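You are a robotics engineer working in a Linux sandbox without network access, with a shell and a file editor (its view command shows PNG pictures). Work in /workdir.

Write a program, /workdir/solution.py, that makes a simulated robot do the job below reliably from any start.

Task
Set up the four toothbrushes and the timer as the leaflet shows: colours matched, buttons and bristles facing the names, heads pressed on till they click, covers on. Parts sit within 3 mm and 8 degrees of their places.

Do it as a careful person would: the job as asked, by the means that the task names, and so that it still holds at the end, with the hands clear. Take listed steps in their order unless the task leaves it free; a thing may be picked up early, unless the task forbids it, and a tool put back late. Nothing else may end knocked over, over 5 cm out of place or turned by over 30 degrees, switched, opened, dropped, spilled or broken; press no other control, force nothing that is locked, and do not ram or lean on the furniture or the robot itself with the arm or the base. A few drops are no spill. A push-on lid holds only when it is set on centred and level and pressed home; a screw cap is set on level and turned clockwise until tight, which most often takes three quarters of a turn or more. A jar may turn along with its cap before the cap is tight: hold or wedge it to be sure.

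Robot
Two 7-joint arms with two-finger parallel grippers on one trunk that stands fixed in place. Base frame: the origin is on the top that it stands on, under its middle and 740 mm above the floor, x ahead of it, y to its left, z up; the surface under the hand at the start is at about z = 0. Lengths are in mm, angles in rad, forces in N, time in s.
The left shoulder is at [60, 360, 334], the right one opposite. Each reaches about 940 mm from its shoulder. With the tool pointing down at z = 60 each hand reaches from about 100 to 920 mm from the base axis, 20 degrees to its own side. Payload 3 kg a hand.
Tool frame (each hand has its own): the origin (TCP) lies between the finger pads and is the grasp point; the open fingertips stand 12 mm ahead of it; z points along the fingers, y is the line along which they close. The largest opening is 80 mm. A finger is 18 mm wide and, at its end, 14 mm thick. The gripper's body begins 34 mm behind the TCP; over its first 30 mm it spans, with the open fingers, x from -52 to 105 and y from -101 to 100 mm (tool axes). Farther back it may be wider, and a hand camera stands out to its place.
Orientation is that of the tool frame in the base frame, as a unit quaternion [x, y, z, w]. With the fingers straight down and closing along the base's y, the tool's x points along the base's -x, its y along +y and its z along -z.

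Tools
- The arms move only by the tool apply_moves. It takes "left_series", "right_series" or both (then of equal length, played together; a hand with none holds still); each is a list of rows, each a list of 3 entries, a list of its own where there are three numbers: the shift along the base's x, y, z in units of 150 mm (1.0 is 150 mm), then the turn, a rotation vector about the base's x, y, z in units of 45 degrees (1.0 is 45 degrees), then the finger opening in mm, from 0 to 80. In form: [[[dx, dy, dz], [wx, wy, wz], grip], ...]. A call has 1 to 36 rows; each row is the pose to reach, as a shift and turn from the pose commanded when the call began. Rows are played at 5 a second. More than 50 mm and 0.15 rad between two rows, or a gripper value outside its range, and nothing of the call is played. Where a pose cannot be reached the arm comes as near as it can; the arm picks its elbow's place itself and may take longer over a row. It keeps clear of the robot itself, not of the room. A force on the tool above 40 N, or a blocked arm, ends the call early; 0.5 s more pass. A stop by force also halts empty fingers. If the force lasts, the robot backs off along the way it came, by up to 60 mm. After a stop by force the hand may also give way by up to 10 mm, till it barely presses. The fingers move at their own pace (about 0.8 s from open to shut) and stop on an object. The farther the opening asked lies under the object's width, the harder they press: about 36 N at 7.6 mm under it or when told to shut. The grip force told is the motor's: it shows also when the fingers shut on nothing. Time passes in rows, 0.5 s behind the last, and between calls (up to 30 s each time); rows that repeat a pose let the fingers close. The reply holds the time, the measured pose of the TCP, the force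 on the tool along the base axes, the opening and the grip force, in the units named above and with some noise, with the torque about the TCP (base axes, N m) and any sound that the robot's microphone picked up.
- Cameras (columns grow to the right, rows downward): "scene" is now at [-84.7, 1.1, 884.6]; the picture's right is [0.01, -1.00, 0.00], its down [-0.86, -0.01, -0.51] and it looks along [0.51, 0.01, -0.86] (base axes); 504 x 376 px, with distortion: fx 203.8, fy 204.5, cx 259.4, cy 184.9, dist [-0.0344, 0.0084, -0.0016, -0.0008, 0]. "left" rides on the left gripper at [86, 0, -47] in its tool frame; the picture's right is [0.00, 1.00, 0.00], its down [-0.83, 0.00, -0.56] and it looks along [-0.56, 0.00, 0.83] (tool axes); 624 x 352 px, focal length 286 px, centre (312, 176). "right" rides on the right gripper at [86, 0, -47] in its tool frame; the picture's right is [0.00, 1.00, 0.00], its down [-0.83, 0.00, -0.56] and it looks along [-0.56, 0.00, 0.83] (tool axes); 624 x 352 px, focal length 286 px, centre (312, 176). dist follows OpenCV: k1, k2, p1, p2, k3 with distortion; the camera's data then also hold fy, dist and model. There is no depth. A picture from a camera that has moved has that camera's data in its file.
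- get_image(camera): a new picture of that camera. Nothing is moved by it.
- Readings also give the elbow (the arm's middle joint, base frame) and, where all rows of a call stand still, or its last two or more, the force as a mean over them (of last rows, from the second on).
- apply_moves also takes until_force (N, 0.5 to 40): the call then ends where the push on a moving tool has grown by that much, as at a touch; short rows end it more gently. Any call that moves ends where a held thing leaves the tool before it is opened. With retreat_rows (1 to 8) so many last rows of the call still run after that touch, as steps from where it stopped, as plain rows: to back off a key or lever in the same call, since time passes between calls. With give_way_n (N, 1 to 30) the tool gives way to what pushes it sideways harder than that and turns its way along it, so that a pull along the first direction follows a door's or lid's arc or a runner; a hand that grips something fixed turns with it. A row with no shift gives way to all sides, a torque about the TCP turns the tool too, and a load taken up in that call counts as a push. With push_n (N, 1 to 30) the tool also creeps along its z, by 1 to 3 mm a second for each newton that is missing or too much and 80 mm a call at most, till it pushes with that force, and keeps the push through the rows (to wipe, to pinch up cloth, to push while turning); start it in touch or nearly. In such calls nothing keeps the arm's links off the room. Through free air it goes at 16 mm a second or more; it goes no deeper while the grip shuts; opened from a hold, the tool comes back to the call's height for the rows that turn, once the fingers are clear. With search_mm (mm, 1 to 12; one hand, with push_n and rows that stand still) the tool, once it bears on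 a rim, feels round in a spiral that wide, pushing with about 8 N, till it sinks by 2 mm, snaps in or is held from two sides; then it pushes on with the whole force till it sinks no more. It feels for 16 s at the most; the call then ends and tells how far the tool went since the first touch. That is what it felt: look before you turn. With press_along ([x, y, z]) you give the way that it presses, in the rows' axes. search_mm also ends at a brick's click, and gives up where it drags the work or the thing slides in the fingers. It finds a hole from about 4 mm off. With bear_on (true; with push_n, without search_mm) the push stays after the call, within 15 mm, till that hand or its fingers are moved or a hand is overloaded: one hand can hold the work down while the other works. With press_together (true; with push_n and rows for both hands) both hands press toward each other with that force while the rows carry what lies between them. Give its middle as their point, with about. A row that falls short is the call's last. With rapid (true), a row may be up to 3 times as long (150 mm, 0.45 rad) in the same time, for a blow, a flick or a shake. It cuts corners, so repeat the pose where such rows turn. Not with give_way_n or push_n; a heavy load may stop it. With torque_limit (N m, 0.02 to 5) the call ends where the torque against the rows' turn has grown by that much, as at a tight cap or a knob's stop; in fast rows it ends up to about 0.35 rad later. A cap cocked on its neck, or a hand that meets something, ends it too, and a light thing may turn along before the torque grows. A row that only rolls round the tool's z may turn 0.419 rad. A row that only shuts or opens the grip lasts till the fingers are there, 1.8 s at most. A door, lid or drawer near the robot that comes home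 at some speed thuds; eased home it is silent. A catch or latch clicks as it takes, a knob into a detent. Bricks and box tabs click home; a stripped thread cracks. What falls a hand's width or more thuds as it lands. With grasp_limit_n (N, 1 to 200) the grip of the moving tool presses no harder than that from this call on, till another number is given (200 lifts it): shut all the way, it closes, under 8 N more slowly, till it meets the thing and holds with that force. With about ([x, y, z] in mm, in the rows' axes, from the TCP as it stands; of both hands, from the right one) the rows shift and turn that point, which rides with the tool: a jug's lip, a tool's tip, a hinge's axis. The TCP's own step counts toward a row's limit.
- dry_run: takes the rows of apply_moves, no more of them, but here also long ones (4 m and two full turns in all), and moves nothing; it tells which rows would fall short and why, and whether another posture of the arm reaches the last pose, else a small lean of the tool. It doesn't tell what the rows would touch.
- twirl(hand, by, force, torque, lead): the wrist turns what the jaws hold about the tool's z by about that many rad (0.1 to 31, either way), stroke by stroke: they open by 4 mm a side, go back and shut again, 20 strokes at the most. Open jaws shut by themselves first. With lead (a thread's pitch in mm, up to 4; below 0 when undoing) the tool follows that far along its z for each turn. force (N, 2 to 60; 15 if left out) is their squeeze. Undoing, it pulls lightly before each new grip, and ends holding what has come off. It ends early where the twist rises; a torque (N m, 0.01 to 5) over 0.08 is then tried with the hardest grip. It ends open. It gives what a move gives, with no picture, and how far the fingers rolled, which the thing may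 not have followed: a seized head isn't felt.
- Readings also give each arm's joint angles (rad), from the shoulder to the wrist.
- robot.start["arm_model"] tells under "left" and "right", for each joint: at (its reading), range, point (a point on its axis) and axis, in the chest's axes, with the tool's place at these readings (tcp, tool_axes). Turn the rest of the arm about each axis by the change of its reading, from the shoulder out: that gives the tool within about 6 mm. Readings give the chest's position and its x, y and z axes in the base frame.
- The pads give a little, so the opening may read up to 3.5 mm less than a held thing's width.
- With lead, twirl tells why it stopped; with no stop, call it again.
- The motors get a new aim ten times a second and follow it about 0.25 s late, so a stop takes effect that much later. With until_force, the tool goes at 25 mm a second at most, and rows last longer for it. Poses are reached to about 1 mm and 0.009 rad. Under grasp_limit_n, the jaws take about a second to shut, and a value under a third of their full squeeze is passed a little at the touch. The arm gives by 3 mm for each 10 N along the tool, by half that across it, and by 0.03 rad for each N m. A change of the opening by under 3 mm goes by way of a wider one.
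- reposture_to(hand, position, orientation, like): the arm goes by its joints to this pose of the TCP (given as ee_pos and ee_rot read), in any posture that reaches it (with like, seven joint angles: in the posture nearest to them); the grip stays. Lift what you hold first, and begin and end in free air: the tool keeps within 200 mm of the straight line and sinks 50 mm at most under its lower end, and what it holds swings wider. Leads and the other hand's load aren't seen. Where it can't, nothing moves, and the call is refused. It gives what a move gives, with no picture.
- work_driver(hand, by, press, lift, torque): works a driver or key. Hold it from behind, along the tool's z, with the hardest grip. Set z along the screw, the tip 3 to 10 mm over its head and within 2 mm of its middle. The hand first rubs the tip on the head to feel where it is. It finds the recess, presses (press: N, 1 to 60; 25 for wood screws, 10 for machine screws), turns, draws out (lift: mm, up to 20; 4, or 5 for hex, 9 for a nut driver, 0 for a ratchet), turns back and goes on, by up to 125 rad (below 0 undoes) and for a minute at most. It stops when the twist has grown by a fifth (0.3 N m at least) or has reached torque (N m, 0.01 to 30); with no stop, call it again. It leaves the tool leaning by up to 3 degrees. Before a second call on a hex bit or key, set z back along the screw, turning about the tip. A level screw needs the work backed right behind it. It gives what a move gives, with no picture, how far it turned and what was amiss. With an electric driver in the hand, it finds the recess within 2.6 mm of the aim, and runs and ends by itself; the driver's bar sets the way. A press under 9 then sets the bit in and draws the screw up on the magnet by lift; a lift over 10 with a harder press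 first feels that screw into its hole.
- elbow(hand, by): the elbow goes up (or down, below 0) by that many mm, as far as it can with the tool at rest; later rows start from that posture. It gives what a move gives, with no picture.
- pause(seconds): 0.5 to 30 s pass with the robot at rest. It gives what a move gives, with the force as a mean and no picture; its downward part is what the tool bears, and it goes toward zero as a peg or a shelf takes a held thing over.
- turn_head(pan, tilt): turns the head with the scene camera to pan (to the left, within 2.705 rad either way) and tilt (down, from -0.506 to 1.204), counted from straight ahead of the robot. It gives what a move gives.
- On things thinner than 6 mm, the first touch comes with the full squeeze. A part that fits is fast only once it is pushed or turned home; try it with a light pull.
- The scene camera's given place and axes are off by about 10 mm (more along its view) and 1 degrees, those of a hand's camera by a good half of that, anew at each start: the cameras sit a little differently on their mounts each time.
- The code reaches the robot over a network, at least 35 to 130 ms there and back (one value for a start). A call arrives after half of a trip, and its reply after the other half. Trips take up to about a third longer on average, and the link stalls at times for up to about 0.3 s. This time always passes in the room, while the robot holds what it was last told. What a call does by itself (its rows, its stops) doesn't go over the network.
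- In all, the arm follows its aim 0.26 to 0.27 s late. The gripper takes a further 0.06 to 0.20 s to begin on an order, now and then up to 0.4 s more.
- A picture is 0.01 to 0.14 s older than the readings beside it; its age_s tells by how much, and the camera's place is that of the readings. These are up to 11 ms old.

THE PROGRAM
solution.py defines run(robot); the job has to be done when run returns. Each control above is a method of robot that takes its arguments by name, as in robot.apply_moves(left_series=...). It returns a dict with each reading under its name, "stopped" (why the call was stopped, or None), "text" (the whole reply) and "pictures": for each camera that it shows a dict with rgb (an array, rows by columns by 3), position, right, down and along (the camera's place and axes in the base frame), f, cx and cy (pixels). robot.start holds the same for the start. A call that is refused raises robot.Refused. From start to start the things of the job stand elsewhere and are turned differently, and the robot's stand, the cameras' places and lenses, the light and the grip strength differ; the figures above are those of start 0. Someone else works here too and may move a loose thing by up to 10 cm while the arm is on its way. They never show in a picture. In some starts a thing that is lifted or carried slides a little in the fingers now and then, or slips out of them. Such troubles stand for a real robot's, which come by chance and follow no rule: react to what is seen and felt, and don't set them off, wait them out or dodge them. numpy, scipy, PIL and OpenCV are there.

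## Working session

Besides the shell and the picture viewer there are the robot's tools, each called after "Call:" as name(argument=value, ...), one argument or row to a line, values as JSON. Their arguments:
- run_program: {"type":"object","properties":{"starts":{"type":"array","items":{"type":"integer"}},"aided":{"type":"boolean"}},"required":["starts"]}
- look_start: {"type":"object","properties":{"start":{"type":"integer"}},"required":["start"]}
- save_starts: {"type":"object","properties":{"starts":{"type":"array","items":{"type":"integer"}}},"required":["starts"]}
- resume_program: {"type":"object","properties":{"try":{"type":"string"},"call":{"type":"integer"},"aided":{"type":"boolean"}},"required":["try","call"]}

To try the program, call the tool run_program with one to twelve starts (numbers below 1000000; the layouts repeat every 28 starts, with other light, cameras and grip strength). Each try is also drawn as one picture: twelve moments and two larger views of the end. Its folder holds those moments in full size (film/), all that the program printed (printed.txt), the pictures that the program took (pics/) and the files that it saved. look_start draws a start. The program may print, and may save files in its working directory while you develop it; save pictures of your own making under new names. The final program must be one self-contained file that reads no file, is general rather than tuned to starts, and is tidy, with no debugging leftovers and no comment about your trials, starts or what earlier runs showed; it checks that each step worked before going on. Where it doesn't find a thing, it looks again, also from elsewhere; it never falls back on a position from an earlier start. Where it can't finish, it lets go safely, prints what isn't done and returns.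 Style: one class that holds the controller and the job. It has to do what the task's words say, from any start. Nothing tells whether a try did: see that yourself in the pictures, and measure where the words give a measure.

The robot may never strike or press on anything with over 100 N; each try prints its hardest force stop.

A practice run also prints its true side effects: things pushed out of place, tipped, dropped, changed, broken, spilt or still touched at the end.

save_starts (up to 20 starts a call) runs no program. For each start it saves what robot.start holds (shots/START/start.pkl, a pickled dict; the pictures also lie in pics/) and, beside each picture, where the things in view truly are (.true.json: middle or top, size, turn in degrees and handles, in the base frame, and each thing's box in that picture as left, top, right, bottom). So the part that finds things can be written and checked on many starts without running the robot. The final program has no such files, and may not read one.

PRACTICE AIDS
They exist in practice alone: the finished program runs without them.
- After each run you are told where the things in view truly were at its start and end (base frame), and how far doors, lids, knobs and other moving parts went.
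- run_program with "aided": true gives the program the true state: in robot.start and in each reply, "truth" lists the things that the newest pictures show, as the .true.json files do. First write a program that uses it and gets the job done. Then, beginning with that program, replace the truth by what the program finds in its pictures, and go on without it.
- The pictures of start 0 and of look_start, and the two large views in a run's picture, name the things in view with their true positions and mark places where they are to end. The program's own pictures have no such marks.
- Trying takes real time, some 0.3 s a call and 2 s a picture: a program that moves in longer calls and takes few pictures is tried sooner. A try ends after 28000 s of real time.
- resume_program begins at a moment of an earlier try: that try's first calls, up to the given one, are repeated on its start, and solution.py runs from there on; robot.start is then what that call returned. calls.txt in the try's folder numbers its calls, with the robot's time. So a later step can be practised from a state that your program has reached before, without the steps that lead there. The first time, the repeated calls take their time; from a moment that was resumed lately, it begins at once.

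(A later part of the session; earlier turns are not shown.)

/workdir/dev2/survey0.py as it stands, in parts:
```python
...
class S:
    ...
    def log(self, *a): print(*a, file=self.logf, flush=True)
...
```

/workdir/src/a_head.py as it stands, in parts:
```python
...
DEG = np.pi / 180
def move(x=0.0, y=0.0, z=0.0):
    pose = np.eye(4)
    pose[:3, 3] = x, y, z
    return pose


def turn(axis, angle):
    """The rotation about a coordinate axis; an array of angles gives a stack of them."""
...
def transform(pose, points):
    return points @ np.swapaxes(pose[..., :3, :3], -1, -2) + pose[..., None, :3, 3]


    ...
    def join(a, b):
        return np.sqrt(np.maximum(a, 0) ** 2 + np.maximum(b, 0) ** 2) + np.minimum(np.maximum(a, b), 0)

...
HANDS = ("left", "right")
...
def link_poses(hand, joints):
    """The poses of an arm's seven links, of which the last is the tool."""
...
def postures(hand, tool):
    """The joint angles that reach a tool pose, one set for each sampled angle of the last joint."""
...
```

Call:
run_program(
  starts=[1,3,6,9,12,16,19,23,26,58],
  aided=true,
)

```text
start 1: the program ran to its end; ended at 121 s after 73 calls; force stops 0; side effects: none; picture: runs/014_start1/film.png
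truly, at the start (base frame, mm): stone toothbrush stand middle [232.0, -63.0, 15.0], turned -53.0 degrees; blue toothbrush handle middle [359.0, 209.0, 78.0], turned -87.0 degrees; blue marker ring middle [266.0, 260.0, 14.0], turned -87.0 degrees; bristle cover middle [279.0, -473.0, 19.0], turned 179.0 degrees; pink toothbrush handle middle [353.0, 321.0, 78.0], turned -87.0 degrees; pink marker ring middle [272.0, 149.0, 14.0], turned -87.0 degrees; bristle cover middle [393.0, -330.0, 19.0], turned -59.0 degrees; green toothbrush handle middle [362.0, 153.0, 78.0], turned -87.0 degrees; green marker ring middle [263.0, 316.0, 14.0], turned -87.0 degrees; orange toothbrush handle middle [356.0, 265.0, 78.0], turned -87.0 degrees; orange marker ring middle [269.0, 205.0, 14.0], turned -87.0 degrees; bristle cover middle [190.0, -281.0, 15.0], turned 67.0 degrees; sand timer middle [261.0, -324.0, 21.0], turned -116.0 degrees; brush head middle [321.0, -311.0, 44.0], turned -90.0 degrees; brush head middle [321.0, -367.0, 44.0], turned -90.0 degrees; brush head middle [322.0, -423.0, 44.0], turned -90.0 degrees
truly, at the end (base frame, mm): stone toothbrush stand middle [232.0, -63.0, 15.0], turned -53.0 degrees; blue toothbrush handle middle [359.0, 209.0, 78.0], turned -87.0 degrees; blue marker ring middle [266.0, 260.0, 14.0], turned -87.0 degrees; bristle cover middle [279.0, -473.0, 19.0], turned 179.0 degrees; pink toothbrush handle middle [353.0, 321.0, 78.0], turned -87.0 degrees; pink marker ring middle [272.0, 149.0, 14.0], turned -87.0 degrees; bristle cover middle [393.0, -330.0, 19.0], turned -59.0 degrees; green toothbrush handle middle [362.0, 153.0, 78.0], turned -87.0 degrees; green marker ring middle [263.0, 316.0, 14.0], turned -87.0 degrees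; bristle cover middle [185.0, -520.0, 15.0], turned 175.0 degrees; orange toothbrush handle middle [356.0, 265.0, 78.0], turned -87.0 degrees; orange marker ring middle [269.0, 205.0, 14.0], turned -87.0 degrees; bristle cover middle [190.0, -281.0, 15.0], turned 67.0 degrees; sand timer middle [261.0, -324.0, 21.0], turned -116.0 degrees; brush head middle [321.0, -311.0, 44.0], turned -90.0 degrees; brush head middle [321.0, -367.0, 44.0], turned -90.0 degrees
real 89 sim 120.5

start 3: the program ran to its end; ended at 97 s after 66 calls; force stops 0; side effects: none; picture: runs/014_start3/film.png
truly, at the start (base frame, mm): stone toothbrush stand middle [227.0, -48.0, 15.0], turned 48.0 degrees; blue toothbrush handle middle [402.0, 221.0, 78.0], turned -91.0 degrees; bristle cover middle [201.0, -371.0, 15.0], turned -127.0 degrees; pink toothbrush handle middle [404.0, 333.0, 78.0], turned -91.0 degrees; bristle cover middle [423.0, -93.0, 15.0], turned -63.0 degrees; green toothbrush handle middle [401.0, 165.0, 78.0], turned -91.0 degrees; bristle cover middle [401.0, -467.0, 19.0], turned -50.0 degrees; orange toothbrush handle middle [403.0, 277.0, 78.0], turned -91.0 degrees; bristle cover middle [498.0, -356.0, 15.0], turned -31.0 degrees; brush head middle [355.0, -301.0, 44.0], turned -90.0 degrees; brush head middle [355.0, -357.0, 44.0], turned -90.0 degrees; brush head middle [355.0, -413.0, 44.0], turned -90.0 degrees; brush head middle [355.0, -469.0, 44.0], turned -90.0 degrees; toothbrush leaflet middle [603.0, -10.0, 133.0], turned -85.0 degrees; brush head tray middle [355.0, -385.0, 10.0], turned -90.0 degrees; cotton bud box middle [685.0, -515.0, 20.0], turned -96.0 degrees
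truly, at the end (base frame, mm): stone toothbrush stand middle [227.0, -48.0, 15.0], turned 48.0 degrees; blue toothbrush handle middle [402.0, 221.0, 78.0], turned -91.0 degrees; bristle cover middle [201.0, -371.0, 15.0], turned -127.0 degrees; pink toothbrush handle middle [404.0, 333.0, 78.0], turned -91.0 degrees; pink marker ring middle [311.0, 167.0, 14.0], turned -91.0 degrees; bristle cover middle [423.0, -93.0, 15.0], turned -63.0 degrees; green toothbrush handle middle [401.0, 165.0, 78.0], turned -91.0 degrees; bristle cover middle [401.0, -467.0, 19.0], turned -50.0 degrees; orange toothbrush handle middle [403.0, 277.0, 78.0], turned -91.0 degrees; orange marker ring middle [312.0, 223.0, 14.0], turned -91.0 degrees; bristle cover middle [498.0, -356.0, 15.0], turned -31.0 degrees; sand timer middle [210.0, -451.0, 47.0], turned -130.0 degrees; brush head middle [355.0, -301.0, 44.0], turned -90.0 degrees; brush head middle [355.0, -357.0, 44.0], turned -90.0 degrees; brush head middle [355.0, -413.0, 44.0], turned -90.0 degrees; brush head middle [355.0, -469.0, 44.0], turned -90.0 degrees
truly, parts that move: baby oil bottle flip lid turns from 0 (shut) to 150 (open) degrees: -0 at the start, -0 to -0 on the way, -0 at the end
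real 71 sim 96.5

start 6: the program ran to its end; ended at 98 s after 68 calls; force stops 0; side effects: none; picture: runs/014_start6/film.png
truly, at the start (base frame, mm): stone toothbrush stand middle [244.0, -26.0, 15.0], turned -138.0 degrees; blue toothbrush handle middle [400.0, 257.0, 78.0], turned -90.0 degrees; bristle cover middle [218.0, -202.0, 15.0], turned -164.0 degrees; pink toothbrush handle middle [400.0, 369.0, 78.0], turned -90.0 degrees; bristle cover middle [202.0, -337.0, 15.0], turned -120.0 degrees; green toothbrush handle middle [400.0, 201.0, 78.0], turned -90.0 degrees; bristle cover middle [408.0, -435.0, 19.0], turned 22.0 degrees; orange toothbrush handle middle [400.0, 313.0, 78.0], turned -90.0 degrees; bristle cover middle [503.0, -268.0, 15.0], turned -31.0 degrees; sand timer middle [228.0, -289.0, 47.0], turned 53.0 degrees; brush head middle [368.0, -259.0, 44.0], turned -89.0 degrees; brush head middle [369.0, -315.0, 44.0], turned -89.0 degrees; brush head middle [370.0, -371.0, 44.0], turned -89.0 degrees; brush head middle [372.0, -427.0, 44.0], turned -89.0 degrees; baby oil bottle flip lid middle [675.0, 545.0, 147.0], turned to -0.0 degrees (shut 0.0, open 150.0); face cream jar lid middle [685.0, 465.0, 42.0], turned -100.0 degrees
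truly, at the end (base frame, mm): stone toothbrush stand middle [244.0, -26.0, 15.0], turned -138.0 degrees; blue toothbrush handle middle [400.0, 257.0, 78.0], turned -90.0 degrees; bristle cover middle [218.0, -202.0, 15.0], turned -164.0 degrees; pink toothbrush handle middle [400.0, 369.0, 78.0], turned -90.0 degrees; pink marker ring middle [310.0, 201.0, 14.0], turned -90.0 degrees; bristle cover middle [202.0, -337.0, 15.0], turned -120.0 degrees; green toothbrush handle middle [400.0, 201.0, 78.0], turned -90.0 degrees; bristle cover middle [408.0, -435.0, 19.0], turned 22.0 degrees; orange toothbrush handle middle [400.0, 313.0, 78.0], turned -90.0 degrees; bristle cover middle [503.0, -268.0, 15.0], turned -31.0 degrees; sand timer middle [228.0, -289.0, 47.0], turned 53.0 degrees; brush head middle [368.0, -259.0, 44.0], turned -89.0 degrees; brush head middle [369.0, -315.0, 44.0], turned -89.0 degrees; brush head middle [370.0, -371.0, 44.0], turned -89.0 degrees; brush head middle [372.0, -427.0, 44.0], turned -89.0 degrees
truly, parts that move: baby oil bottle flip lid turns from 0 (shut) to 150 (open) degrees: -0 at the start, -0 to -0 on the way, -0 at the end
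real 76 sim 97.5

start 9: the program crashed; ended at 107 s after 70 calls; force stops 0; side effects: none; picture: runs/014_start9/film.png
truly, at the start (base frame, mm): stone toothbrush stand middle [215.0, -96.0, 15.0], turned -158.0 degrees; blue toothbrush handle middle [404.0, 209.0, 78.0], turned -88.0 degrees; bristle cover middle [399.0, -456.0, 19.0], turned 113.0 degrees; pink toothbrush handle middle [399.0, 321.0, 78.0], turned -88.0 degrees; bristle cover middle [410.0, -159.0, 15.0], turned -105.0 degrees; green toothbrush handle middle [406.0, 153.0, 78.0], turned -88.0 degrees; bristle cover middle [352.0, -590.0, 15.0], turned 120.0 degrees; orange toothbrush handle middle [401.0, 265.0, 78.0], turned -88.0 degrees; bristle cover middle [412.0, -303.0, 19.0], turned -136.0 degrees; sand timer middle [217.0, -226.0, 47.0], turned 97.0 degrees; brush head middle [355.0, -301.0, 44.0], turned -90.0 degrees; brush head middle [355.0, -357.0, 44.0], turned -90.0 degrees; brush head middle [355.0, -413.0, 44.0], turned -90.0 degrees; brush head middle [355.0, -469.0, 44.0], turned -90.0 degrees; brush head tray middle [355.0, -385.0, 10.0], turned -90.0 degrees; toothbrush leaflet middle [612.0, -44.0, 133.0], turned -91.0 degrees
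truly, at the end (base frame, mm): stone toothbrush stand middle [215.0, -96.0, 15.0], turned -158.0 degrees; blue toothbrush handle middle [404.0, 209.0, 78.0], turned -88.0 degrees; blue marker ring middle [311.0, 261.0, 14.0], turned -88.0 degrees; bristle cover middle [399.0, -456.0, 19.0], turned 113.0 degrees; pink toothbrush handle middle [399.0, 321.0, 78.0], turned -88.0 degrees; pink marker ring middle [316.0, 149.0, 14.0], turned -88.0 degrees; bristle cover middle [410.0, -159.0, 15.0], turned -105.0 degrees; green toothbrush handle middle [406.0, 153.0, 78.0], turned -88.0 degrees; bristle cover middle [352.0, -590.0, 15.0], turned 120.0 degrees; orange toothbrush handle middle [401.0, 265.0, 78.0], turned -88.0 degrees; orange marker ring middle [314.0, 205.0, 14.0], turned -88.0 degrees; bristle cover middle [412.0, -303.0, 19.0], turned -136.0 degrees; sand timer middle [217.0, -226.0, 47.0], turned 97.0 degrees; brush head middle [355.0, -301.0, 44.0], turned -90.0 degrees; brush head middle [355.0, -357.0, 44.0], turned -90.0 degrees; brush head middle [355.0, -413.0, 44.0], turned -90.0 degrees
truly, parts that move: baby oil bottle flip lid turns from 0 (shut) to 150 (open) degrees: -0 at the start, -0 to -0 on the way, -0 at the end
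real 77 sim 107.0
Traceback (most recent call last):
  File "solution.py", line 247, in run
    try: s.run()
         ~~~~~^^
  File "solution.py", line 244, in run
    self.travel(h, PARK)
    ~~~~~~~~~~~^^^^^^^^^
  File "solution.py", line 209, in travel
    self.call('reposture_to', hand=hand, position=T[:3, 3].tolist(), orientation=Rotation.from_matrix(T[:3, :3]).as_quat().tolist(), like=q.tolist())
    ~~~~~~~~~^^^^^^^^^^^^^^^^^^^^^^^^^^^^^^^^^^^^^^^^^^^^^^^^^^^^^^^^^^^^^^^^^^^^^^^^^^^^^^^^^^^^^^^^^^^^^^^^^^^^^^^^^^^^^^^^^^^^^^^^^^^^^^^^^^^^^^^^
  File "solution.py", line 152, in call
    r = getattr(self.robot, name)(**kw); self.n += 1; self.state.update(r); self.note(r)
Refused: it found no way there; nothing moved

start 12: the program ran to its end; ended at 109 s after 72 calls; force stops 0; side effects: none; picture: runs/014_start12/film.png
truly, at the start (base frame, mm): stone toothbrush stand middle [262.0, 44.0, 15.0], turned 1.0 degrees; blue toothbrush handle middle [399.0, 318.0, 78.0], turned -87.0 degrees; bristle cover middle [492.0, -455.0, 15.0], turned 16.0 degrees; pink toothbrush handle middle [392.0, 430.0, 78.0], turned -87.0 degrees; bristle cover middle [188.0, -85.0, 15.0], turned -108.0 degrees; green toothbrush handle middle [402.0, 262.0, 78.0], turned -87.0 degrees; bristle cover middle [375.0, -449.0, 15.0], turned 113.0 degrees; orange toothbrush handle middle [396.0, 374.0, 78.0], turned -87.0 degrees; bristle cover middle [318.0, -150.0, 15.0], turned 52.0 degrees; sand timer middle [508.0, -305.0, 47.0], turned 89.0 degrees; brush head middle [355.0, -201.0, 44.0], turned -90.0 degrees; brush head middle [355.0, -257.0, 44.0], turned -90.0 degrees; brush head middle [355.0, -313.0, 44.0], turned -90.0 degrees; brush head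 middle [355.0, -369.0, 44.0], turned -90.0 degrees; toothbrush leaflet middle [590.0, 27.0, 133.0], turned -92.0 degrees; handle tray middle [352.0, 343.0, 10.0], turned -87.0 degrees
truly, at the end (base frame, mm): stone toothbrush stand middle [262.0, 44.0, 15.0], turned 1.0 degrees; blue toothbrush handle middle [399.0, 318.0, 78.0], turned -87.0 degrees; bristle cover middle [492.0, -455.0, 15.0], turned 16.0 degrees; pink toothbrush handle middle [392.0, 430.0, 78.0], turned -87.0 degrees; pink marker ring middle [313.0, 257.0, 14.0], turned -87.0 degrees; bristle cover middle [188.0, -85.0, 15.0], turned -108.0 degrees; green toothbrush handle middle [402.0, 262.0, 78.0], turned -87.0 degrees; bristle cover middle [375.0, -449.0, 15.0], turned 113.0 degrees; orange toothbrush handle middle [396.0, 374.0, 78.0], turned -87.0 degrees; bristle cover middle [318.0, -150.0, 15.0], turned 52.0 degrees; sand timer middle [508.0, -305.0, 47.0], turned 89.0 degrees; brush head middle [355.0, -201.0, 44.0], turned -90.0 degrees; brush head middle [355.0, -257.0, 44.0], turned -90.0 degrees; brush head middle [355.0, -313.0, 44.0], turned -90.0 degrees; brush head middle [355.0, -369.0, 44.0], turned -90.0 degrees
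truly, parts that move: baby oil bottle flip lid turns from 0 (shut) to 150 (open) degrees: -0 at the start, -0 to -0 on the way, -0 at the end
real 80 sim 108.9

start 16: the program ran to its end; ended at 120 s after 76 calls; force stops 0; side effects: none; picture: runs/014_start16/film.png
truly, at the start (base frame, mm): stone toothbrush stand middle [301.0, 68.0, 15.0], turned 149.0 degrees; blue toothbrush handle middle [395.0, 309.0, 78.0], turned -94.0 degrees; blue marker ring middle [309.0, 371.0, 14.0], turned -94.0 degrees; bristle cover middle [225.0, -291.0, 15.0], turned 166.0 degrees; pink toothbrush handle middle [403.0, 420.0, 78.0], turned -94.0 degrees; pink marker ring middle [301.0, 259.0, 14.0], turned -94.0 degrees; bristle cover middle [268.0, -490.0, 15.0], turned 177.0 degrees; green toothbrush handle middle [391.0, 253.0, 78.0], turned -94.0 degrees; green marker ring middle [313.0, 427.0, 14.0], turned -94.0 degrees; bristle cover middle [403.0, -85.0, 15.0], turned 161.0 degrees; orange toothbrush handle middle [399.0, 364.0, 78.0], turned -94.0 degrees; orange marker ring middle [305.0, 315.0, 14.0], turned -94.0 degrees; bristle cover middle [212.0, -194.0, 15.0], turned -66.0 degrees; sand timer middle [292.0, -116.0, 47.0], turned -120.0 degrees; brush head middle [371.0, -209.0, 44.0], turned -90.0 degrees; brush head middle [371.0, -265.0, 44.0], turned -90.0 degrees
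truly, at the end (base frame, mm): stone toothbrush stand middle [301.0, 68.0, 15.0], turned 149.0 degrees; blue toothbrush handle middle [395.0, 309.0, 78.0], turned -94.0 degrees; blue marker ring middle [309.0, 371.0, 14.0], turned -94.0 degrees; bristle cover middle [225.0, -291.0, 15.0], turned 166.0 degrees; pink toothbrush handle middle [403.0, 420.0, 78.0], turned -94.0 degrees; pink marker ring middle [301.0, 259.0, 14.0], turned -94.0 degrees; bristle cover middle [268.0, -490.0, 15.0], turned 177.0 degrees; green toothbrush handle middle [391.0, 253.0, 78.0], turned -94.0 degrees; green marker ring middle [313.0, 427.0, 14.0], turned -94.0 degrees; bristle cover middle [403.0, -85.0, 15.0], turned 161.0 degrees; orange toothbrush handle middle [399.0, 364.0, 78.0], turned -94.0 degrees; orange marker ring middle [305.0, 315.0, 14.0], turned -94.0 degrees; bristle cover middle [212.0, -194.0, 15.0], turned -66.0 degrees; sand timer middle [292.0, -116.0, 47.0], turned -120.0 degrees; brush head middle [371.0, -209.0, 44.0], turned -90.0 degrees; brush head middle [371.0, -265.0, 44.0], turned -90.0 degrees
STOP reposture_to stopped (right hand): the arm was blocked (forearm on something outside); the commanded pose is now the measured one
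real 87 sim 120.1

start 19: the program ran to its end; ended at 109 s after 70 calls; force stops 0; side effects: none; picture: runs/014_start19/film.png
truly, at the start (base frame, mm): stone toothbrush stand middle [189.0, -60.0, 15.0], turned -118.0 degrees; blue toothbrush handle middle [409.0, 211.0, 78.0], turned -89.0 degrees; bristle cover middle [320.0, -542.0, 15.0], turned 3.0 degrees; pink toothbrush handle middle [407.0, 323.0, 78.0], turned -89.0 degrees; bristle cover middle [456.0, -167.0, 15.0], turned -18.0 degrees; green toothbrush handle middle [410.0, 155.0, 78.0], turned -89.0 degrees; bristle cover middle [427.0, -438.0, 19.0], turned -70.0 degrees; orange toothbrush handle middle [408.0, 267.0, 78.0], turned -89.0 degrees; bristle cover middle [401.0, -57.0, 15.0], turned -90.0 degrees; sand timer middle [306.0, -285.0, 51.0], turned 160.0 degrees; brush head middle [355.0, -301.0, 44.0], turned -90.0 degrees; brush head middle [355.0, -357.0, 44.0], turned -90.0 degrees; brush head middle [355.0, -413.0, 44.0], turned -90.0 degrees; brush head middle [355.0, -469.0, 44.0], turned -90.0 degrees; toothbrush leaflet middle [596.0, -58.0, 133.0], turned -91.0 degrees; baby oil bottle flip lid middle [675.0, 495.0, 147.0], turned to -0.0 degrees (shut 0.0, open 150.0)
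truly, at the end (base frame, mm): stone toothbrush stand middle [189.0, -60.0, 15.0], turned -118.0 degrees; blue toothbrush handle middle [409.0, 211.0, 78.0], turned -89.0 degrees; blue marker ring middle [318.0, 266.0, 14.0], turned -89.0 degrees; bristle cover middle [320.0, -542.0, 15.0], turned 3.0 degrees; pink toothbrush handle middle [407.0, 323.0, 78.0], turned -89.0 degrees; pink marker ring middle [320.0, 154.0, 14.0], turned -89.0 degrees; bristle cover middle [456.0, -167.0, 15.0], turned -18.0 degrees; green toothbrush handle middle [410.0, 155.0, 78.0], turned -89.0 degrees; bristle cover middle [427.0, -438.0, 19.0], turned -70.0 degrees; orange toothbrush handle middle [408.0, 267.0, 78.0], turned -89.0 degrees; orange marker ring middle [319.0, 210.0, 14.0], turned -89.0 degrees; bristle cover middle [401.0, -57.0, 15.0], turned -90.0 degrees; sand timer middle [306.0, -285.0, 51.0], turned 160.0 degrees; brush head middle [355.0, -301.0, 44.0], turned -90.0 degrees; brush head middle [355.0, -357.0, 44.0], turned -90.0 degrees; brush head middle [355.0, -413.0, 44.0], turned -90.0 degrees
truly, parts that move: baby oil bottle flip lid turns from 0 (shut) to 150 (open) degrees: -0 at the start, -0 to -0 on the way, -0 at the end
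real 81 sim 109.2

start 23: the program ran to its end; ended at 120 s after 79 calls; force stops 0; side effects: none; picture: runs/014_start23/film.png
truly, at the start (base frame, mm): stone toothbrush stand middle [322.0, 101.0, 15.0], turned -85.0 degrees; blue toothbrush handle middle [403.0, 405.0, 78.0], turned -88.0 degrees; blue marker ring middle [311.0, 458.0, 14.0], turned -88.0 degrees; bristle cover middle [249.0, -360.0, 15.0], turned 125.0 degrees; pink toothbrush handle middle [399.0, 517.0, 78.0], turned -88.0 degrees; pink marker ring middle [314.0, 346.0, 14.0], turned -88.0 degrees; bristle cover middle [414.0, 118.0, 15.0], turned 21.0 degrees; green toothbrush handle middle [404.0, 349.0, 78.0], turned -88.0 degrees; green marker ring middle [309.0, 514.0, 14.0], turned -88.0 degrees; bristle cover middle [207.0, -42.0, 15.0], turned 98.0 degrees; orange toothbrush handle middle [401.0, 461.0, 78.0], turned -88.0 degrees; orange marker ring middle [313.0, 402.0, 14.0], turned -88.0 degrees; bristle cover middle [228.0, -309.0, 15.0], turned 129.0 degrees; sand timer middle [424.0, 39.0, 47.0], turned -120.0 degrees; brush head middle [355.0, -101.0, 44.0], turned -90.0 degrees; brush head middle [355.0, -157.0, 44.0], turned -90.0 degrees
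truly, at the end (base frame, mm): stone toothbrush stand middle [322.0, 101.0, 15.0], turned -85.0 degrees; blue toothbrush handle middle [403.0, 405.0, 78.0], turned -88.0 degrees; blue marker ring middle [311.0, 458.0, 14.0], turned -88.0 degrees; bristle cover middle [249.0, -360.0, 15.0], turned 125.0 degrees; pink toothbrush handle middle [399.0, 517.0, 78.0], turned -88.0 degrees; pink marker ring middle [314.0, 346.0, 14.0], turned -88.0 degrees; bristle cover middle [414.0, 118.0, 15.0], turned 21.0 degrees; green toothbrush handle middle [404.0, 349.0, 78.0], turned -88.0 degrees; green marker ring middle [309.0, 514.0, 14.0], turned -88.0 degrees; bristle cover middle [207.0, -42.0, 15.0], turned 98.0 degrees; orange toothbrush handle middle [401.0, 461.0, 78.0], turned -88.0 degrees; orange marker ring middle [313.0, 402.0, 14.0], turned -88.0 degrees; bristle cover middle [228.0, -309.0, 15.0], turned 129.0 degrees; sand timer middle [424.0, 39.0, 47.0], turned -120.0 degrees; brush head middle [355.0, -101.0, 44.0], turned -90.0 degrees; brush head middle [355.0, -157.0, 44.0], turned -90.0 degrees
STOP reposture_to stopped (right hand): the arm was blocked (forearm on something outside); the commanded pose is now the measured one
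real 90 sim 120.1

start 26: the program ran to its end; ended at 118 s after 74 calls; force stops 0; side effects: none; picture: runs/014_start26/film.png
truly, at the start (base frame, mm): stone toothbrush stand middle [230.0, 110.0, 15.0], turned 15.0 degrees; blue toothbrush handle middle [413.0, 422.0, 78.0], turned -87.0 degrees; bristle cover middle [426.0, 15.0, 15.0], turned -19.0 degrees; pink toothbrush handle middle [407.0, 534.0, 78.0], turned -87.0 degrees; bristle cover middle [303.0, -353.0, 15.0], turned -1.0 degrees; green toothbrush handle middle [416.0, 366.0, 78.0], turned -87.0 degrees; bristle cover middle [507.0, -270.0, 15.0], turned 3.0 degrees; orange toothbrush handle middle [410.0, 478.0, 78.0], turned -87.0 degrees; bristle cover middle [235.0, -297.0, 15.0], turned -37.0 degrees; sand timer middle [239.0, -72.0, 47.0], turned -4.0 degrees; brush head middle [372.0, -96.0, 44.0], turned -92.0 degrees; brush head middle [370.0, -152.0, 44.0], turned -92.0 degrees; brush head middle [368.0, -208.0, 44.0], turned -92.0 degrees; brush head middle [366.0, -264.0, 44.0], turned -92.0 degrees; toothbrush leaflet middle [629.0, 102.0, 133.0], turned -89.0 degrees; handle tray middle [367.0, 448.0, 10.0], turned -87.0 degrees
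truly, at the end (base frame, mm): stone toothbrush stand middle [230.0, 110.0, 15.0], turned 15.0 degrees; blue toothbrush handle middle [413.0, 422.0, 78.0], turned -87.0 degrees; bristle cover middle [426.0, 15.0, 15.0], turned -19.0 degrees; pink toothbrush handle middle [407.0, 534.0, 78.0], turned -87.0 degrees; bristle cover middle [303.0, -353.0, 15.0], turned -1.0 degrees; green toothbrush handle middle [416.0, 366.0, 78.0], turned -87.0 degrees; bristle cover middle [507.0, -270.0, 15.0], turned 3.0 degrees; orange toothbrush handle middle [410.0, 478.0, 78.0], turned -87.0 degrees; bristle cover middle [235.0, -297.0, 15.0], turned -37.0 degrees; sand timer middle [239.0, -72.0, 47.0], turned -4.0 degrees; brush head middle [372.0, -96.0, 44.0], turned -92.0 degrees; brush head middle [370.0, -152.0, 44.0], turned -92.0 degrees; brush head middle [368.0, -208.0, 44.0], turned -92.0 degrees; brush head middle [366.0, -264.0, 44.0], turned -92.0 degrees
real 87 sim 118.1

start 58: the program ran to its end; ended at 109 s after 73 calls; force stops 0; side effects: none; picture: runs/014_start58/film.png
truly, at the start (base frame, mm): stone toothbrush stand middle [221.0, -44.0, 15.0], turned 164.0 degrees; blue toothbrush handle middle [406.0, 214.0, 78.0], turned -95.0 degrees; blue marker ring middle [321.0, 278.0, 14.0], turned -95.0 degrees; bristle cover middle [258.0, -250.0, 15.0], turned 62.0 degrees; pink toothbrush handle middle [415.0, 326.0, 78.0], turned -95.0 degrees; pink marker ring middle [311.0, 166.0, 14.0], turned -95.0 degrees; green toothbrush handle middle [401.0, 159.0, 78.0], turned -95.0 degrees; green marker ring middle [326.0, 334.0, 14.0], turned -95.0 degrees; bristle cover middle [427.0, -140.0, 15.0], turned 45.0 degrees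; orange toothbrush handle middle [410.0, 270.0, 78.0], turned -95.0 degrees; orange marker ring middle [316.0, 222.0, 14.0], turned -95.0 degrees; bristle cover middle [410.0, -428.0, 19.0], turned 70.0 degrees; sand timer middle [492.0, -515.0, 47.0], turned 118.0 degrees; brush head middle [355.0, -301.0, 44.0], turned -90.0 degrees; brush head middle [355.0, -357.0, 44.0], turned -90.0 degrees; brush head middle [355.0, -413.0, 44.0], turned -90.0 degrees
truly, at the end (base frame, mm): stone toothbrush stand middle [221.0, -44.0, 15.0], turned 164.0 degrees; blue toothbrush handle middle [406.0, 214.0, 78.0], turned -95.0 degrees; blue marker ring middle [321.0, 278.0, 14.0], turned -95.0 degrees; bristle cover middle [258.0, -250.0, 15.0], turned 62.0 degrees; pink toothbrush handle middle [415.0, 326.0, 78.0], turned -95.0 degrees; pink marker ring middle [311.0, 166.0, 14.0], turned -95.0 degrees; bristle cover middle [204.0, -464.0, 15.0], turned 87.0 degrees; green toothbrush handle middle [401.0, 159.0, 78.0], turned -95.0 degrees; green marker ring middle [326.0, 334.0, 14.0], turned -95.0 degrees; bristle cover middle [427.0, -140.0, 15.0], turned 45.0 degrees; orange toothbrush handle middle [410.0, 270.0, 78.0], turned -95.0 degrees; orange marker ring middle [316.0, 222.0, 14.0], turned -95.0 degrees; bristle cover middle [410.0, -428.0, 19.0], turned 70.0 degrees; sand timer middle [492.0, -515.0, 47.0], turned 118.0 degrees; brush head middle [355.0, -301.0, 44.0], turned -90.0 degrees; brush head middle [355.0, -357.0, 44.0], turned -90.0 degrees
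real 82 sim 108.8
```

```bash
cd /workdir; for n in 16 23; do grep -n -B3 -A14 '^STOP' runs/014_start$n/log.txt | grep -E 'route|STOP|look|right_(ee_pos|joint|elbow)' | cut -c1-150 | head -12; echo; done; tail -3 runs/014_start9/log.txt; cat runs/01[34]*/log.txt | grep route | awk '{ if ($9>0.15) print }' | cut -c1-120
```

```text
53-right route 1055 dt 2.0 dq 0.47 qerr 0.010 [ 0.4 -0.   0. ] [ 0.57 -0.19  0.18  2.35 -0.04  1.35 -1.74]
54-right route 1055 dt 1.4 dq 0.48 qerr 0.010 [-0.3 -0.3  0.5] [ 0.39 -0.49  0.22  2.56 -0.06  1.82 -1.43]
55-right route 1055 dt 1.7 dq 0.46 qerr 0.019 [ 0.3 -0.6  0.4] [-0.03 -0.95  0.16  2.34 -0.05  1.57 -1.1 ]
56:STOP t: 117.7
65-right_ee_pos: [190.5, -335.9, 766.1]

2-left route 1 dt 1.8 dq 0.75 qerr 0.002 [-0.4  0.   0.3] [ 0.   -1.25  0.    2.45  0.    1.94  0.  ]
3-right route 1083 dt 2.4 dq 0.81 qerr 0.028 [-0.2 -0.1  0.3] [ 0.77 -0.19  0.19  2.4  -0.12  0.73  0.33]
4-right route 1083 dt 1.7 dq 0.45 qerr 0.008 [-0.1 -0.3  0.6] [ 0.38 -0.64  0.22  2.03  0.02  1.14  0.06]
5:STOP t: 9.8
14-right_ee_pos: [255.0, -102.3, 783.7]

look right [205.63483516 -72.82040364  30.        ] 170 0.28482289643038894 (0, 0, 1)
right route 0 dt 3.3 dq 1.64 qerr 0.008 [0.2 0.  0. ] [ 0.9  -0.41  0.03  2.86  0.01  0.69 -2.05]
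right route 1032 dt 1.9 dq 0.44 qerr 0.006 [-0.2 -0.  -0.1] [ 0.46 -0.36  0.05  2.62 -0.09  0.97 -1.64]
right route 260 dt 2.0 dq 0.81 qerr 0.805 [-0.   0.6  0.3] [-0.22 -0.01  1.51  2.27  0.    0.88 -1.86]
left route 0 dt 3.0 dq 1.52 qerr 0.167 [ 0.5 -0.2 -0.3] [ 1.21 -0.02 -0.11  2.45 -0.01  0.71 -1.86]
right route 1180 dt 1.8 dq 0.50 qerr 0.930 [-0.4 -0.7  0.4] [-0.01 -1.11  0.25  1.94  0.14  1.51 -0.21]
right route 1055 dt 4.1 dq 0.47 qerr 1.434 [ 16.   35.1 -33.7] [-0.44 -1.42  0.09  2.12 -0.03  1.32 -0.77]
right route 1083 dt 2.3 dq 0.45 qerr 0.669 [ 89.9  98.  -86.4] [-0.01 -1.09  0.24  1.66  0.15  1.55 -0.22]
right route 0 dt 1.5 dq 0.45 qerr 0.165 [ 0.1  0.  -0.7] [ 1.49 -0.07 -0.18  2.5   0.01  0.71  1.3 ]
left route 0 dt 2.7 dq 1.45 qerr 0.210 [-0.   0.2  0.2] [ 0.64 -0.    0.39  2.43 -0.    0.71 -1.94]
```

```bash
cd /workdir; for n in 16 23; do grep -A24 '^STOP' runs/014_start$n/log.txt | grep -E 'right|stopp' | cut -c1-150 ; echo; done; head -8 runs/014_start1/log.txt | cut -c1-120; grep -h 1180 runs/014*/log.txt
```

```text
right_ee_pos: [190.5, -335.9, 766.1]
right_ee_rot: [-0.248, 0.826, -0.392, 0.321]
right_wrist_force: [0.6, 0.2, -0.1]
right_ft_torque: [-0.03, -0.02, 0.03]
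right_opening: 79.8
right_grip_force: 0.0
right_joint angles: [0.991, -1.093, 0.229, 2.04, -1.011, 2.049, -0.059]
right_elbow: [-87.6, -555.6, 552.4]
the right forearm leant on something, up to 157 N
stopped (right hand): the arm was blocked (forearm on something outside); the commanded pose is now the measured one
right route 1055 dt 4.1 dq 0.47 qerr 1.434 [ 16.   35.1 -33.7] [-0.44 -1.42  0.09  2.12 -0.03  1.32 -0.77]

right_ee_pos: [255.0, -102.3, 783.7]
right_ee_rot: [-0.289, 0.871, -0.055, 0.394]
right_wrist_force: [0.0, 0.0, -0.6]
right_ft_torque: [0.0, -0.02, -0.01]
right_opening: 80.0
right_grip_force: 0.0
right_joint angles: [0.663, -0.775, 0.271, 1.803, -0.332, 1.457, 0.209]
right_elbow: [-84.1, -444.6, 614.8]
the right forearm leant on something, up to 108 N
stopped (right hand): the arm was blocked (forearm on something outside); the commanded pose is now the measured one
right route 1083 dt 2.3 dq 0.45 qerr 0.669 [ 89.9  98.  -86.4] [-0.01 -1.09  0.24  1.66  0.15  1.55 -0.22]

left route 1050 dt 2.1 dq 0.79 qerr 0.011 [ 0.4  0.3 -0.3] [ 0.32 -0.22  0.    2.43 -0.18  1.91 -0.08]
left route 1050 dt 1.6 dq 0.52 qerr 0.003 [-0.1  0.4 -0.2] [ 0.16 -0.73  0.    2.44 -0.09  1.92 -0.04]
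left route 1050 dt 1.6 dq 0.51 qerr 0.003 [ 0.3 -0.3 -0.3] [ 0.   -1.25  0.    2.45  0.    1.94  0.  ]
right route 1074 dt 1.7 dq 0.40 qerr 0.020 [-0.  -0.1  0.4] [ 0.11 -0.46  0.07  2.61 -0.02  1.41  0.17]
right route 1074 dt 1.2 dq 0.35 qerr 0.009 [-0.3 -0.4 -0.5] [ 0.28 -0.78  0.2   2.5  -0.03  1.75  0.15]
right route 1074 dt 1.1 dq 0.20 qerr 0.004 [0.2 0.1 0.1] [ 0.18 -0.81  0.1   2.47  0.05  1.55 -0.04]
right route 1074 dt 1.5 dq 0.44 qerr 0.002 [-0.4  0.3  0.3] [ 0.   -1.25  0.    2.45  0.    1.94  0.  ]
look left (400, 380, 0) 0 0.12718877661775085 (0, 0, 1)
right route 1180 dt 2.2 dq 0.46 qerr 0.016 [ 0.  -0.4  0.1] [ 0.24 -0.28  0.31  2.4   0.15  0.73  0.09]
right route 1180 dt 1.6 dq 0.53 qerr 0.005 [-0.2 -0.5  0.4] [ 0.49 -0.6   0.29  2.42  0.11  1.26  0.26]
right route 1180 dt 1.8 dq 0.50 qerr 0.930 [-0.4 -0.7  0.4] [-0.01 -1.11  0.25  1.94  0.14  1.51 -0.21]
right route 1180 dt 2.4 dq 0.92 qerr 0.003 [-0.4 -0.4 -0.7] [ 0.   -1.25  0.    2.45  0.    1.94  0.  ]
```

```bash
cd /workdir; python3 - <<'E'
import re,glob,sys; sys.path.insert(0,'src')
from a_head import *
np.set_printoptions(suppress=True,precision=2,linewidth=160)
for f in ['runs/006_start0/printed.txt','runs/008_start0/printed.txt']:
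  last=None
  for l in open(f):
    m=re.search(r'^(left|right) t .* q (\[.*\])',l)
    if m:
        h=m[1]; q=np.array(eval(m[2]))
        if last is not None and abs(q-last).max()<.25: continue
        last=q; L=link_poses(h,q); Q=postures(h,L[-1])
        if not len(Q): print(h,q,'none'); continue
        E=link_poses(h,Q)[3][:,:3,3]; c=.4*Q[:,2]**2+.5*Q[:,4]**2+(660-E[:,2])/200; k=c.argmin()
        print(h[0],L[-1][:3,3].round(),q,L[3][:3,3].round(),'|',Q[k][[0,2,4]],E[k].round())
E
```

```text
r [ 501. -331.  302.] [ 0.14 -0.28 -0.07  2.46 -0.02  0.96  0.08] [  52. -367.  660.] | [0.03 0.03 0.01] [  52. -358.  660.]
r [ 355. -201.  201.] [ 0.34 -0.44  0.18  2.9   0.12  0.68  0.41] [  -2. -366.  655.] | [0.47 0.03 0.02] [   7. -384.  655.]
r [ 356. -200.  120.] [ 0.31 -0.14  0.21  2.92  0.09  0.36  0.44] [  89. -333.  658.] | [0.47 0.03 0.02] [  93. -340.  658.]
r [ 356. -200.  200.] [ 0.33 -0.43  0.2   2.89  0.13  0.68  0.41] [  -1. -364.  655.] | [0.47 0.03 0.02] [  10. -383.  656.]
l [406. -51. 281.] [ 0.8  -0.09  0.04  2.43  0.86  0.51 -1.42] [ 95. 319. 656.] | [ 1.19 -0.35  0.81] [103. 327. 656.]
r [ 400. -162.  255.] [ 0.98 -0.43 -0.49  2.7  -0.2   0.79  0.65] [  55. -438.  651.] | [ 0.53 -0.02  0.08] [  24. -383.  658.]
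r [ 400. -161.  259.] [ 0.43 -0.37  0.1   2.66  0.04  0.85  2.07] [  22. -368.  658.] | [-0.01  0.55  0.28] [  -6. -316.  651.]
r [ 400. -158.  234.] [ 0.45 -0.19 -0.33  2.78  1.46  1.16  0.58] [  86. -377.  659.] | [ 0.97 -0.85  1.39] [  91. -424.  653.]
r [ 400. -187.  264.] [ 0.13 -0.45  0.35  2.69  0.18  0.87  1.9 ] [ -10. -341.  653.] | [0.1  0.37 0.2 ] [ -12. -337.  652.]
r [ 400. -187.  265.] [ 0.39 -0.42  0.08  2.69  0.05  0.87  0.44] [   7. -375.  656.] | [ 0.51 -0.04 -0.01] [  14. -389.  656.]
r [ 358. -228.  111.] [ 0.39 -0.13  0.03  2.96  0.03  0.3   0.39] [  97. -342.  658.] | [ 0.43 -0.02  0.01] [  98. -344.  658.]
r [ 354. -228.  204.] [ 0.39 -0.5   0.04  2.94  0.04  0.69  0.39] [ -13. -387.  651.] | [0.41 0.01 0.02] [ -12. -390.  651.]
r [ 436. -237.  134.] [ 0.33 -0.04 -0.01  2.75  0.01  0.43  0.3 ] [ 126. -339.  653.] | [0.16 0.16 0.03] [ 125. -336.  653.]
r [ 399. -164.  256.] [ 0.42 -0.37  0.1   2.67  0.07  0.85  0.49] [  23. -367.  658.] | [0.51 0.01 0.02] [  28. -377.  659.]
l [408. -45. 286.] [ 0.8  -0.11  0.03  2.44  0.95  0.51 -1.51] [ 92. 324. 657.] | [ 0.86 -0.04  0.94] [ 93. 326. 657.]
r [ 401. -148.  255.] [ 0.44 -0.34  0.1   2.65  0.14  0.82  0.47] [  30. -365.  659.] | [ 0.57 -0.04  0.07] [  38. -378.  659.]
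r [ 401. -160.  261.] [ 0.15 -0.39  0.38  2.64  0.19  0.88  1.96] [   8. -337.  656.] | [-0.01  0.54  0.27] [  -2. -317.  652.]
r [ 400. -130.  230.] [ 0.39 -0.17 -0.17  2.77  1.54  1.12  0.59] [  90. -363.  659.] | [ 1.17 -0.94  1.45] [ 104. -427.  651.]
r [ 400. -162.  261.] [ 0.1  -0.4   0.44  2.65  0.19  0.88  1.96] [   1. -331.  654.] | [-0.06  0.6   0.28] [ -10. -309.  649.]
r [ 400. -161.  259.] [ 0.36 -0.38  0.17  2.68  0.08  0.82  0.47] [  15. -362.  657.] | [0.49 0.05 0.01] [  22. -375.  658.]
r [ 435. -212.  115.] [ 0.27  0.03  0.1   2.73 -0.02  0.35  0.4 ] [ 147. -327.  647.] | [ 0.14  0.23 -0.03] [ 147. -329.  647.]
r [ 433. -210.  200.] [ 0.28 -0.22  0.11  2.71  0.03  0.62  0.36] [  67. -348.  660.] | [ 0.43 -0.05 -0.03] [  71. -359.  660.]
r [ 433. -126.  199.] [ 0.23 -0.11  0.33  2.58  0.06  0.67  1.58] [  96. -324.  657.] | [0.49 0.07 0.01] [ 101. -331.  657.]
r [ 430. -127.   67.] [ 0.27  0.27  0.25  2.58 -0.23  0.3   1.79] [ 210. -297.  617.] | [ 0.58 -0.02  0.01] [ 195. -273.  618.]
r [ 432. -127.  199.] [ 0.29 -0.11  0.28  2.58  0.04  0.67  1.59] [  96. -326.  657.] | [0.5  0.06 0.01] [ 100. -332.  657.]
r [ 399. -161.  261.] [ 0.41 -0.37  0.12  2.66  0.06  0.86  0.49] [  21. -366.  658.] | [0.5  0.03 0.02] [  26. -376.  658.]
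l [417. -23. 286.] [ 0.78 -0.14 -0.01  2.48  1.04  0.53 -1.63] [ 88. 334. 658.] | [ 0.82 -0.04  1.03] [ 89. 335. 658.]
r [ 399. -117.  259.] [ 0.46 -0.31  0.15  2.62  0.14  0.8   0.51] [  37. -358.  660.] | [ 0.63 -0.03  0.07] [  47. -372.  660.]
r [ 400. -160.  260.] [ 0.14 -0.39  0.39  2.65  0.19  0.87  1.95] [   5. -336.  655.] | [0.01 0.53 0.27] [  -4. -319.  652.]
r [ 400. -131.  230.] [ 0.22 -0.15 -0.02  2.77  1.56  1.18  0.57] [  93. -355.  659.] | [ 1.38 -1.17  1.39] [ 117. -467.  637.]
r [ 400. -161.  260.] [-0.   -0.43  0.54  2.65  0.28  0.88  1.89] [  -6. -318.  651.] | [0.01 0.53 0.28] [  -5. -319.  651.]
r [ 399. -161.  260.] [ 0.26 -0.38  0.28  2.65  0.14  0.86  0.43] [  12. -349.  657.] | [0.49 0.04 0.02] [  27. -374.  659.]
r [ 431. -127.  199.] [ 0.09 -0.12  0.47  2.58  0.1   0.67  1.55] [  91. -319.  657.] | [0.55 0.01 0.01] [ 101. -334.  657.]
r [ 431. -127.   54.] [ 0.21  0.32  0.28  2.57 -0.31  0.27  1.85] [ 225. -300.  609.] | [0.55 0.01 0.01] [ 207. -269.  611.]
r [ 432. -126.  199.] [ 0.34 -0.11  0.23  2.58  0.05  0.67  1.6 ] [  98. -327.  657.] | [0.49 0.08 0.02] [ 100. -332.  657.]
l [420. 265. 265.] [ 0.34 -0.35 -0.1   2.6   0.01  1.06  0.25] [ 32. 379. 659.] | [0.22 0.03 0.05] [ 29. 365. 659.]
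r [302.  46. 180.] [ 1.47  0.03 -0.43  2.48  0.02  0.64  1.02] [ 103. -279.  648.] | [ 1.18 -0.15  0.  ] [ 106. -281.  648.]
```

```bash
cd /workdir; cat > dev2/data.py <<'E'
import sys,glob,pickle,json,os; sys.path.insert(0,'/workdir/src')
from a_head import *
from PIL import Image, ImageDraw
np.set_printoptions(suppress=True,precision=2,linewidth=170)
RUNS=sorted(glob.glob('/workdir/runs/014_start*'),key=lambda s:int(s.split('start')[1]))+['/workdir/runs/013_start22']
def load(run):
    d=pickle.load(open(run+'/views.pkl','rb')); n=int(run.split('start')[1])
    fs=[f for f in sorted(glob.glob(run+'/pics/*.png')) if 'scene' not in f and '/000_' not in f]
    assert len(fs)==len(d['views'])
    for f,v in zip(fs,d['views']): v['rgb']=np.array(Image.open(f).convert('RGB')); v['file']=f
    T={(t['name'],tuple(t['centre'])):t for t in d['truth']}
    for f in glob.glob(f'/workdir/shots/{n%28}/pics/*.true.json'):
        t=json.load(open(f))
        for e in (t['things'] if isinstance(t,dict) else t):
            if 'centre' in e and 'size' in e and not any(k[0]==e['name'] and norm(np.subtract(k[1],e['centre']))<10 for k in T): T[(e['name'],tuple(e['centre']))]=e
    d['truth']=list(T.values()); d['n']=n
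    return d
def given(v):
    P=v['pic']; c=move(*P['position']); c[:3,:3]=Rotation.from_matrix(np.stack([P['right'],P['down'],P['along']],1)).as_matrix(); return c
def proj(cam,X):
    d=transform(inv(cam),np.asarray(X,float)); return d[...,:2]/np.maximum(d[...,2:],1)*286.1+[311.5,175.5]
def tpose(t): return move(t['centre'][0],t['centre'][1],t['foot_top_z'][0])@turn(Z,t['yaw']*DEG)
def named(d,w): return [t for t in d['truth'] if w in t['name'] and 'size' in t]
E
cat > dev2/col.py <<'E'
from data import *
for run in RUNS[::2]:
    d=load(run); print(d['n'],sorted(set(t['name'].split()[-1] for t in d['truth'])),len(d['truth']))
    for h in HANDS:
        out=[];fin=[]
        for v in d['views']:
            if v['hand']!=h: continue
            im=v['rgb'].astype(float); L=np.log(im+4); hsv=cv2.cvtColor(v['rgb'],cv2.COLOR_RGB2HSV)
            m=(hsv[...,0]>8)&(hsv[...,0]<24)&(hsv[...,1]>75)&(hsv[...,1]<150)
            w=np.median(L[m],0); out.append('%3d,%3d,%3d'%(np.exp(w[1]),100*(w[0]-w[1]),100*(w[1]-w[2])))
            w=np.median(L[335:350,60:100].reshape(-1,3),0); fin.append('%3d,%3d,%3d'%(np.exp(w[1]),100*(w[0]-w[1]),100*(w[1]-w[2])))
        print(' ',h[0],' | '.join(out)); 
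        if run==RUNS[0]: print('  f',' | '.join(fin))
E
cd dev2; python3 col.py
```

```text
1 ['cover', 'handle', 'head', 'ring', 'stand', 'timer'] 17
  l 133, 18, 28 | 108, 20, 31 | 114, 19, 24 | 142, 16, 26 | 151, 17, 27 | 130, 16, 27 | 149, 17, 26 | 142, 16, 25 | 133, 17, 26
  f 141,  6,  7 | 125,  7, 10 | 124,  9, 11 | 133,  7, 11 | 174,  1,  1 | 161,  0,  0 | 144,  7, 10 | 126,  9, 12 | 126,  7, 10
  r 129, 19, 30 | 117, 20, 31 | 149, 17, 27 | 155, 18, 27 | 141, 19, 30 | 138, 18, 29 | 126, 18, 30 | 141, 18, 27 | 146, 18, 27
  f 184,  1,  0 | 133,  7,  9 | 146,  6,  7 | 149,  8, 12 | 141,  7, 10 | 131, 12, 15 | 124, 10, 19 | 136,  8, 11 | 146,  6,  7
6 ['cover', 'handle', 'head', 'leaflet', 'lid', 'ring', 'stand', 'timer', 'tray'] 23
  l 114, 19, 29 | 117, 18, 28 | 130, 18, 29 | 138, 16, 24 | 138, 15, 26 | 152, 15, 24 | 139, 16, 25 | 154, 15, 24 | 145, 15, 24
  r 130, 19, 27 | 144, 19, 25 | 142, 19, 26 | 159, 17, 23 | 141, 18, 25 | 154, 18, 23 | 151, 18, 24 | 173, 16, 24 | 163, 17, 24
12 ['cover', 'handle', 'head', 'leaflet', 'lid', 'ring', 'stand', 'timer', 'tray'] 22
  l 138, 22, 31 | 137, 23, 31 | 149, 22, 29 | 147, 20, 27 | 144, 22, 30 | 149, 20, 28 | 154, 21, 29 | 149, 20, 28 | 154, 21, 28
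  r 104, 21, 31 | 108, 21, 32 | 119, 19, 27 | 135, 21, 29 | 142, 21, 32 | 141, 20, 31 | 122, 21, 31 | 138, 20, 30 | 128, 20, 29
19 ['cover', 'handle', 'head', 'leaflet', 'lid', 'ring', 'stand', 'timer', 'tray'] 22
  l 135, 16, 29 | 129, 18, 30 | 144, 18, 29 | 145, 14, 26 | 151, 14, 27 | 145, 14, 26 | 144, 16, 27 | 159, 13, 26 | 147, 15, 26
  r 125, 22, 29 | 126, 22, 30 | 128, 23, 28 | 133, 22, 28 | 130, 23, 33 | 137, 22, 30 | 138, 23, 30 | 139, 22, 30 | 115, 18, 24
26 ['box', 'cover', 'handle', 'head', 'leaflet', 'ring', 'stand', 'timer', 'tray'] 22
  l 152, 15, 25 | 149, 16, 25 | 137, 14, 25 | 131, 15, 24 | 152, 15, 26 | 137, 16, 25 | 135, 16, 25 | 152, 15, 25 | 133, 15, 26
  r 129, 18, 27 | 130, 17, 24 | 127, 17, 23 | 152, 16, 25 | 154, 16, 25 | 164, 15, 26 | 152, 18, 28 | 137, 17, 26 | 145, 16, 26
22 ['cover', 'handle', 'head', 'leaflet', 'lid', 'ring', 'stand', 'timer', 'tray'] 23
  l 156, 21, 25 | 154, 21, 25 | 149, 20, 24 | 166, 20, 23 | 171, 20, 23 | 184, 18, 22 | 180, 18, 21 | 187, 18, 22 | 152, 21, 23
  r 142, 20, 30 | 138, 22, 31 | 147, 20, 26 | 175, 19, 25 | 180, 18, 27 | 144, 21, 28 | 166, 19, 25 | 164, 19, 26 | 167, 18, 25
```

```bash
cd /workdir/dev2; cat > col2.py <<'E'
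from data import *
H=np.zeros((400,400)); C=np.zeros((400,400,3))
for run in RUNS:
    d=load(run)
    for h in HANDS:
        vs=[v for v in d['views'] if v['hand']==h]; W=[]
        for v in vs:
            L=np.log(cv2.GaussianBlur(v['rgb'].astype('f4'),(0,0),.8)+8); v['ab']=np.stack([L[...,0]-L[...,1],L[...,1]-L[...,2]],-1); ab=v['ab'].reshape(-1,2)
            W.append(np.median(ab[(abs(ab-[.19,.27])<[.1,.1]).all(1)],0))
        w=np.median(W,0)
        for v in vs:
            ab=v['ab']-w+[.19,.27]; g=cv2.morphologyEx(ab,cv2.MORPH_GRADIENT,np.ones((3,3))).max(-1)<.05
            ij=np.clip((ab[g]*200+200).astype(int),0,399); np.add.at(H,(399-ij[:,1],ij[:,0]),1); np.add.at(C,(399-ij[:,1],ij[:,0]),v['rgb'][g])
im=(C/np.maximum(H,1)[...,None]*np.clip(np.log10(H+1)/1.6,0,1.3)[...,None]).clip(0,255).astype('u1')
im=Image.fromarray(im).resize((800,800),0); dr=ImageDraw.Draw(im)
for k in range(-8,9,2):
    dr.line([400+40*k,0,400+40*k,800],fill=(70,70,70)); dr.line([0,400-40*k,800,400-40*k],fill=(70,70,70)); dr.text((402+40*k,785),str(k/10)); dr.text((2,402-40*k),str(k/10))
im.save('/tmp/a.png')
E
python3 col2.py
```

```text
(no output)
```

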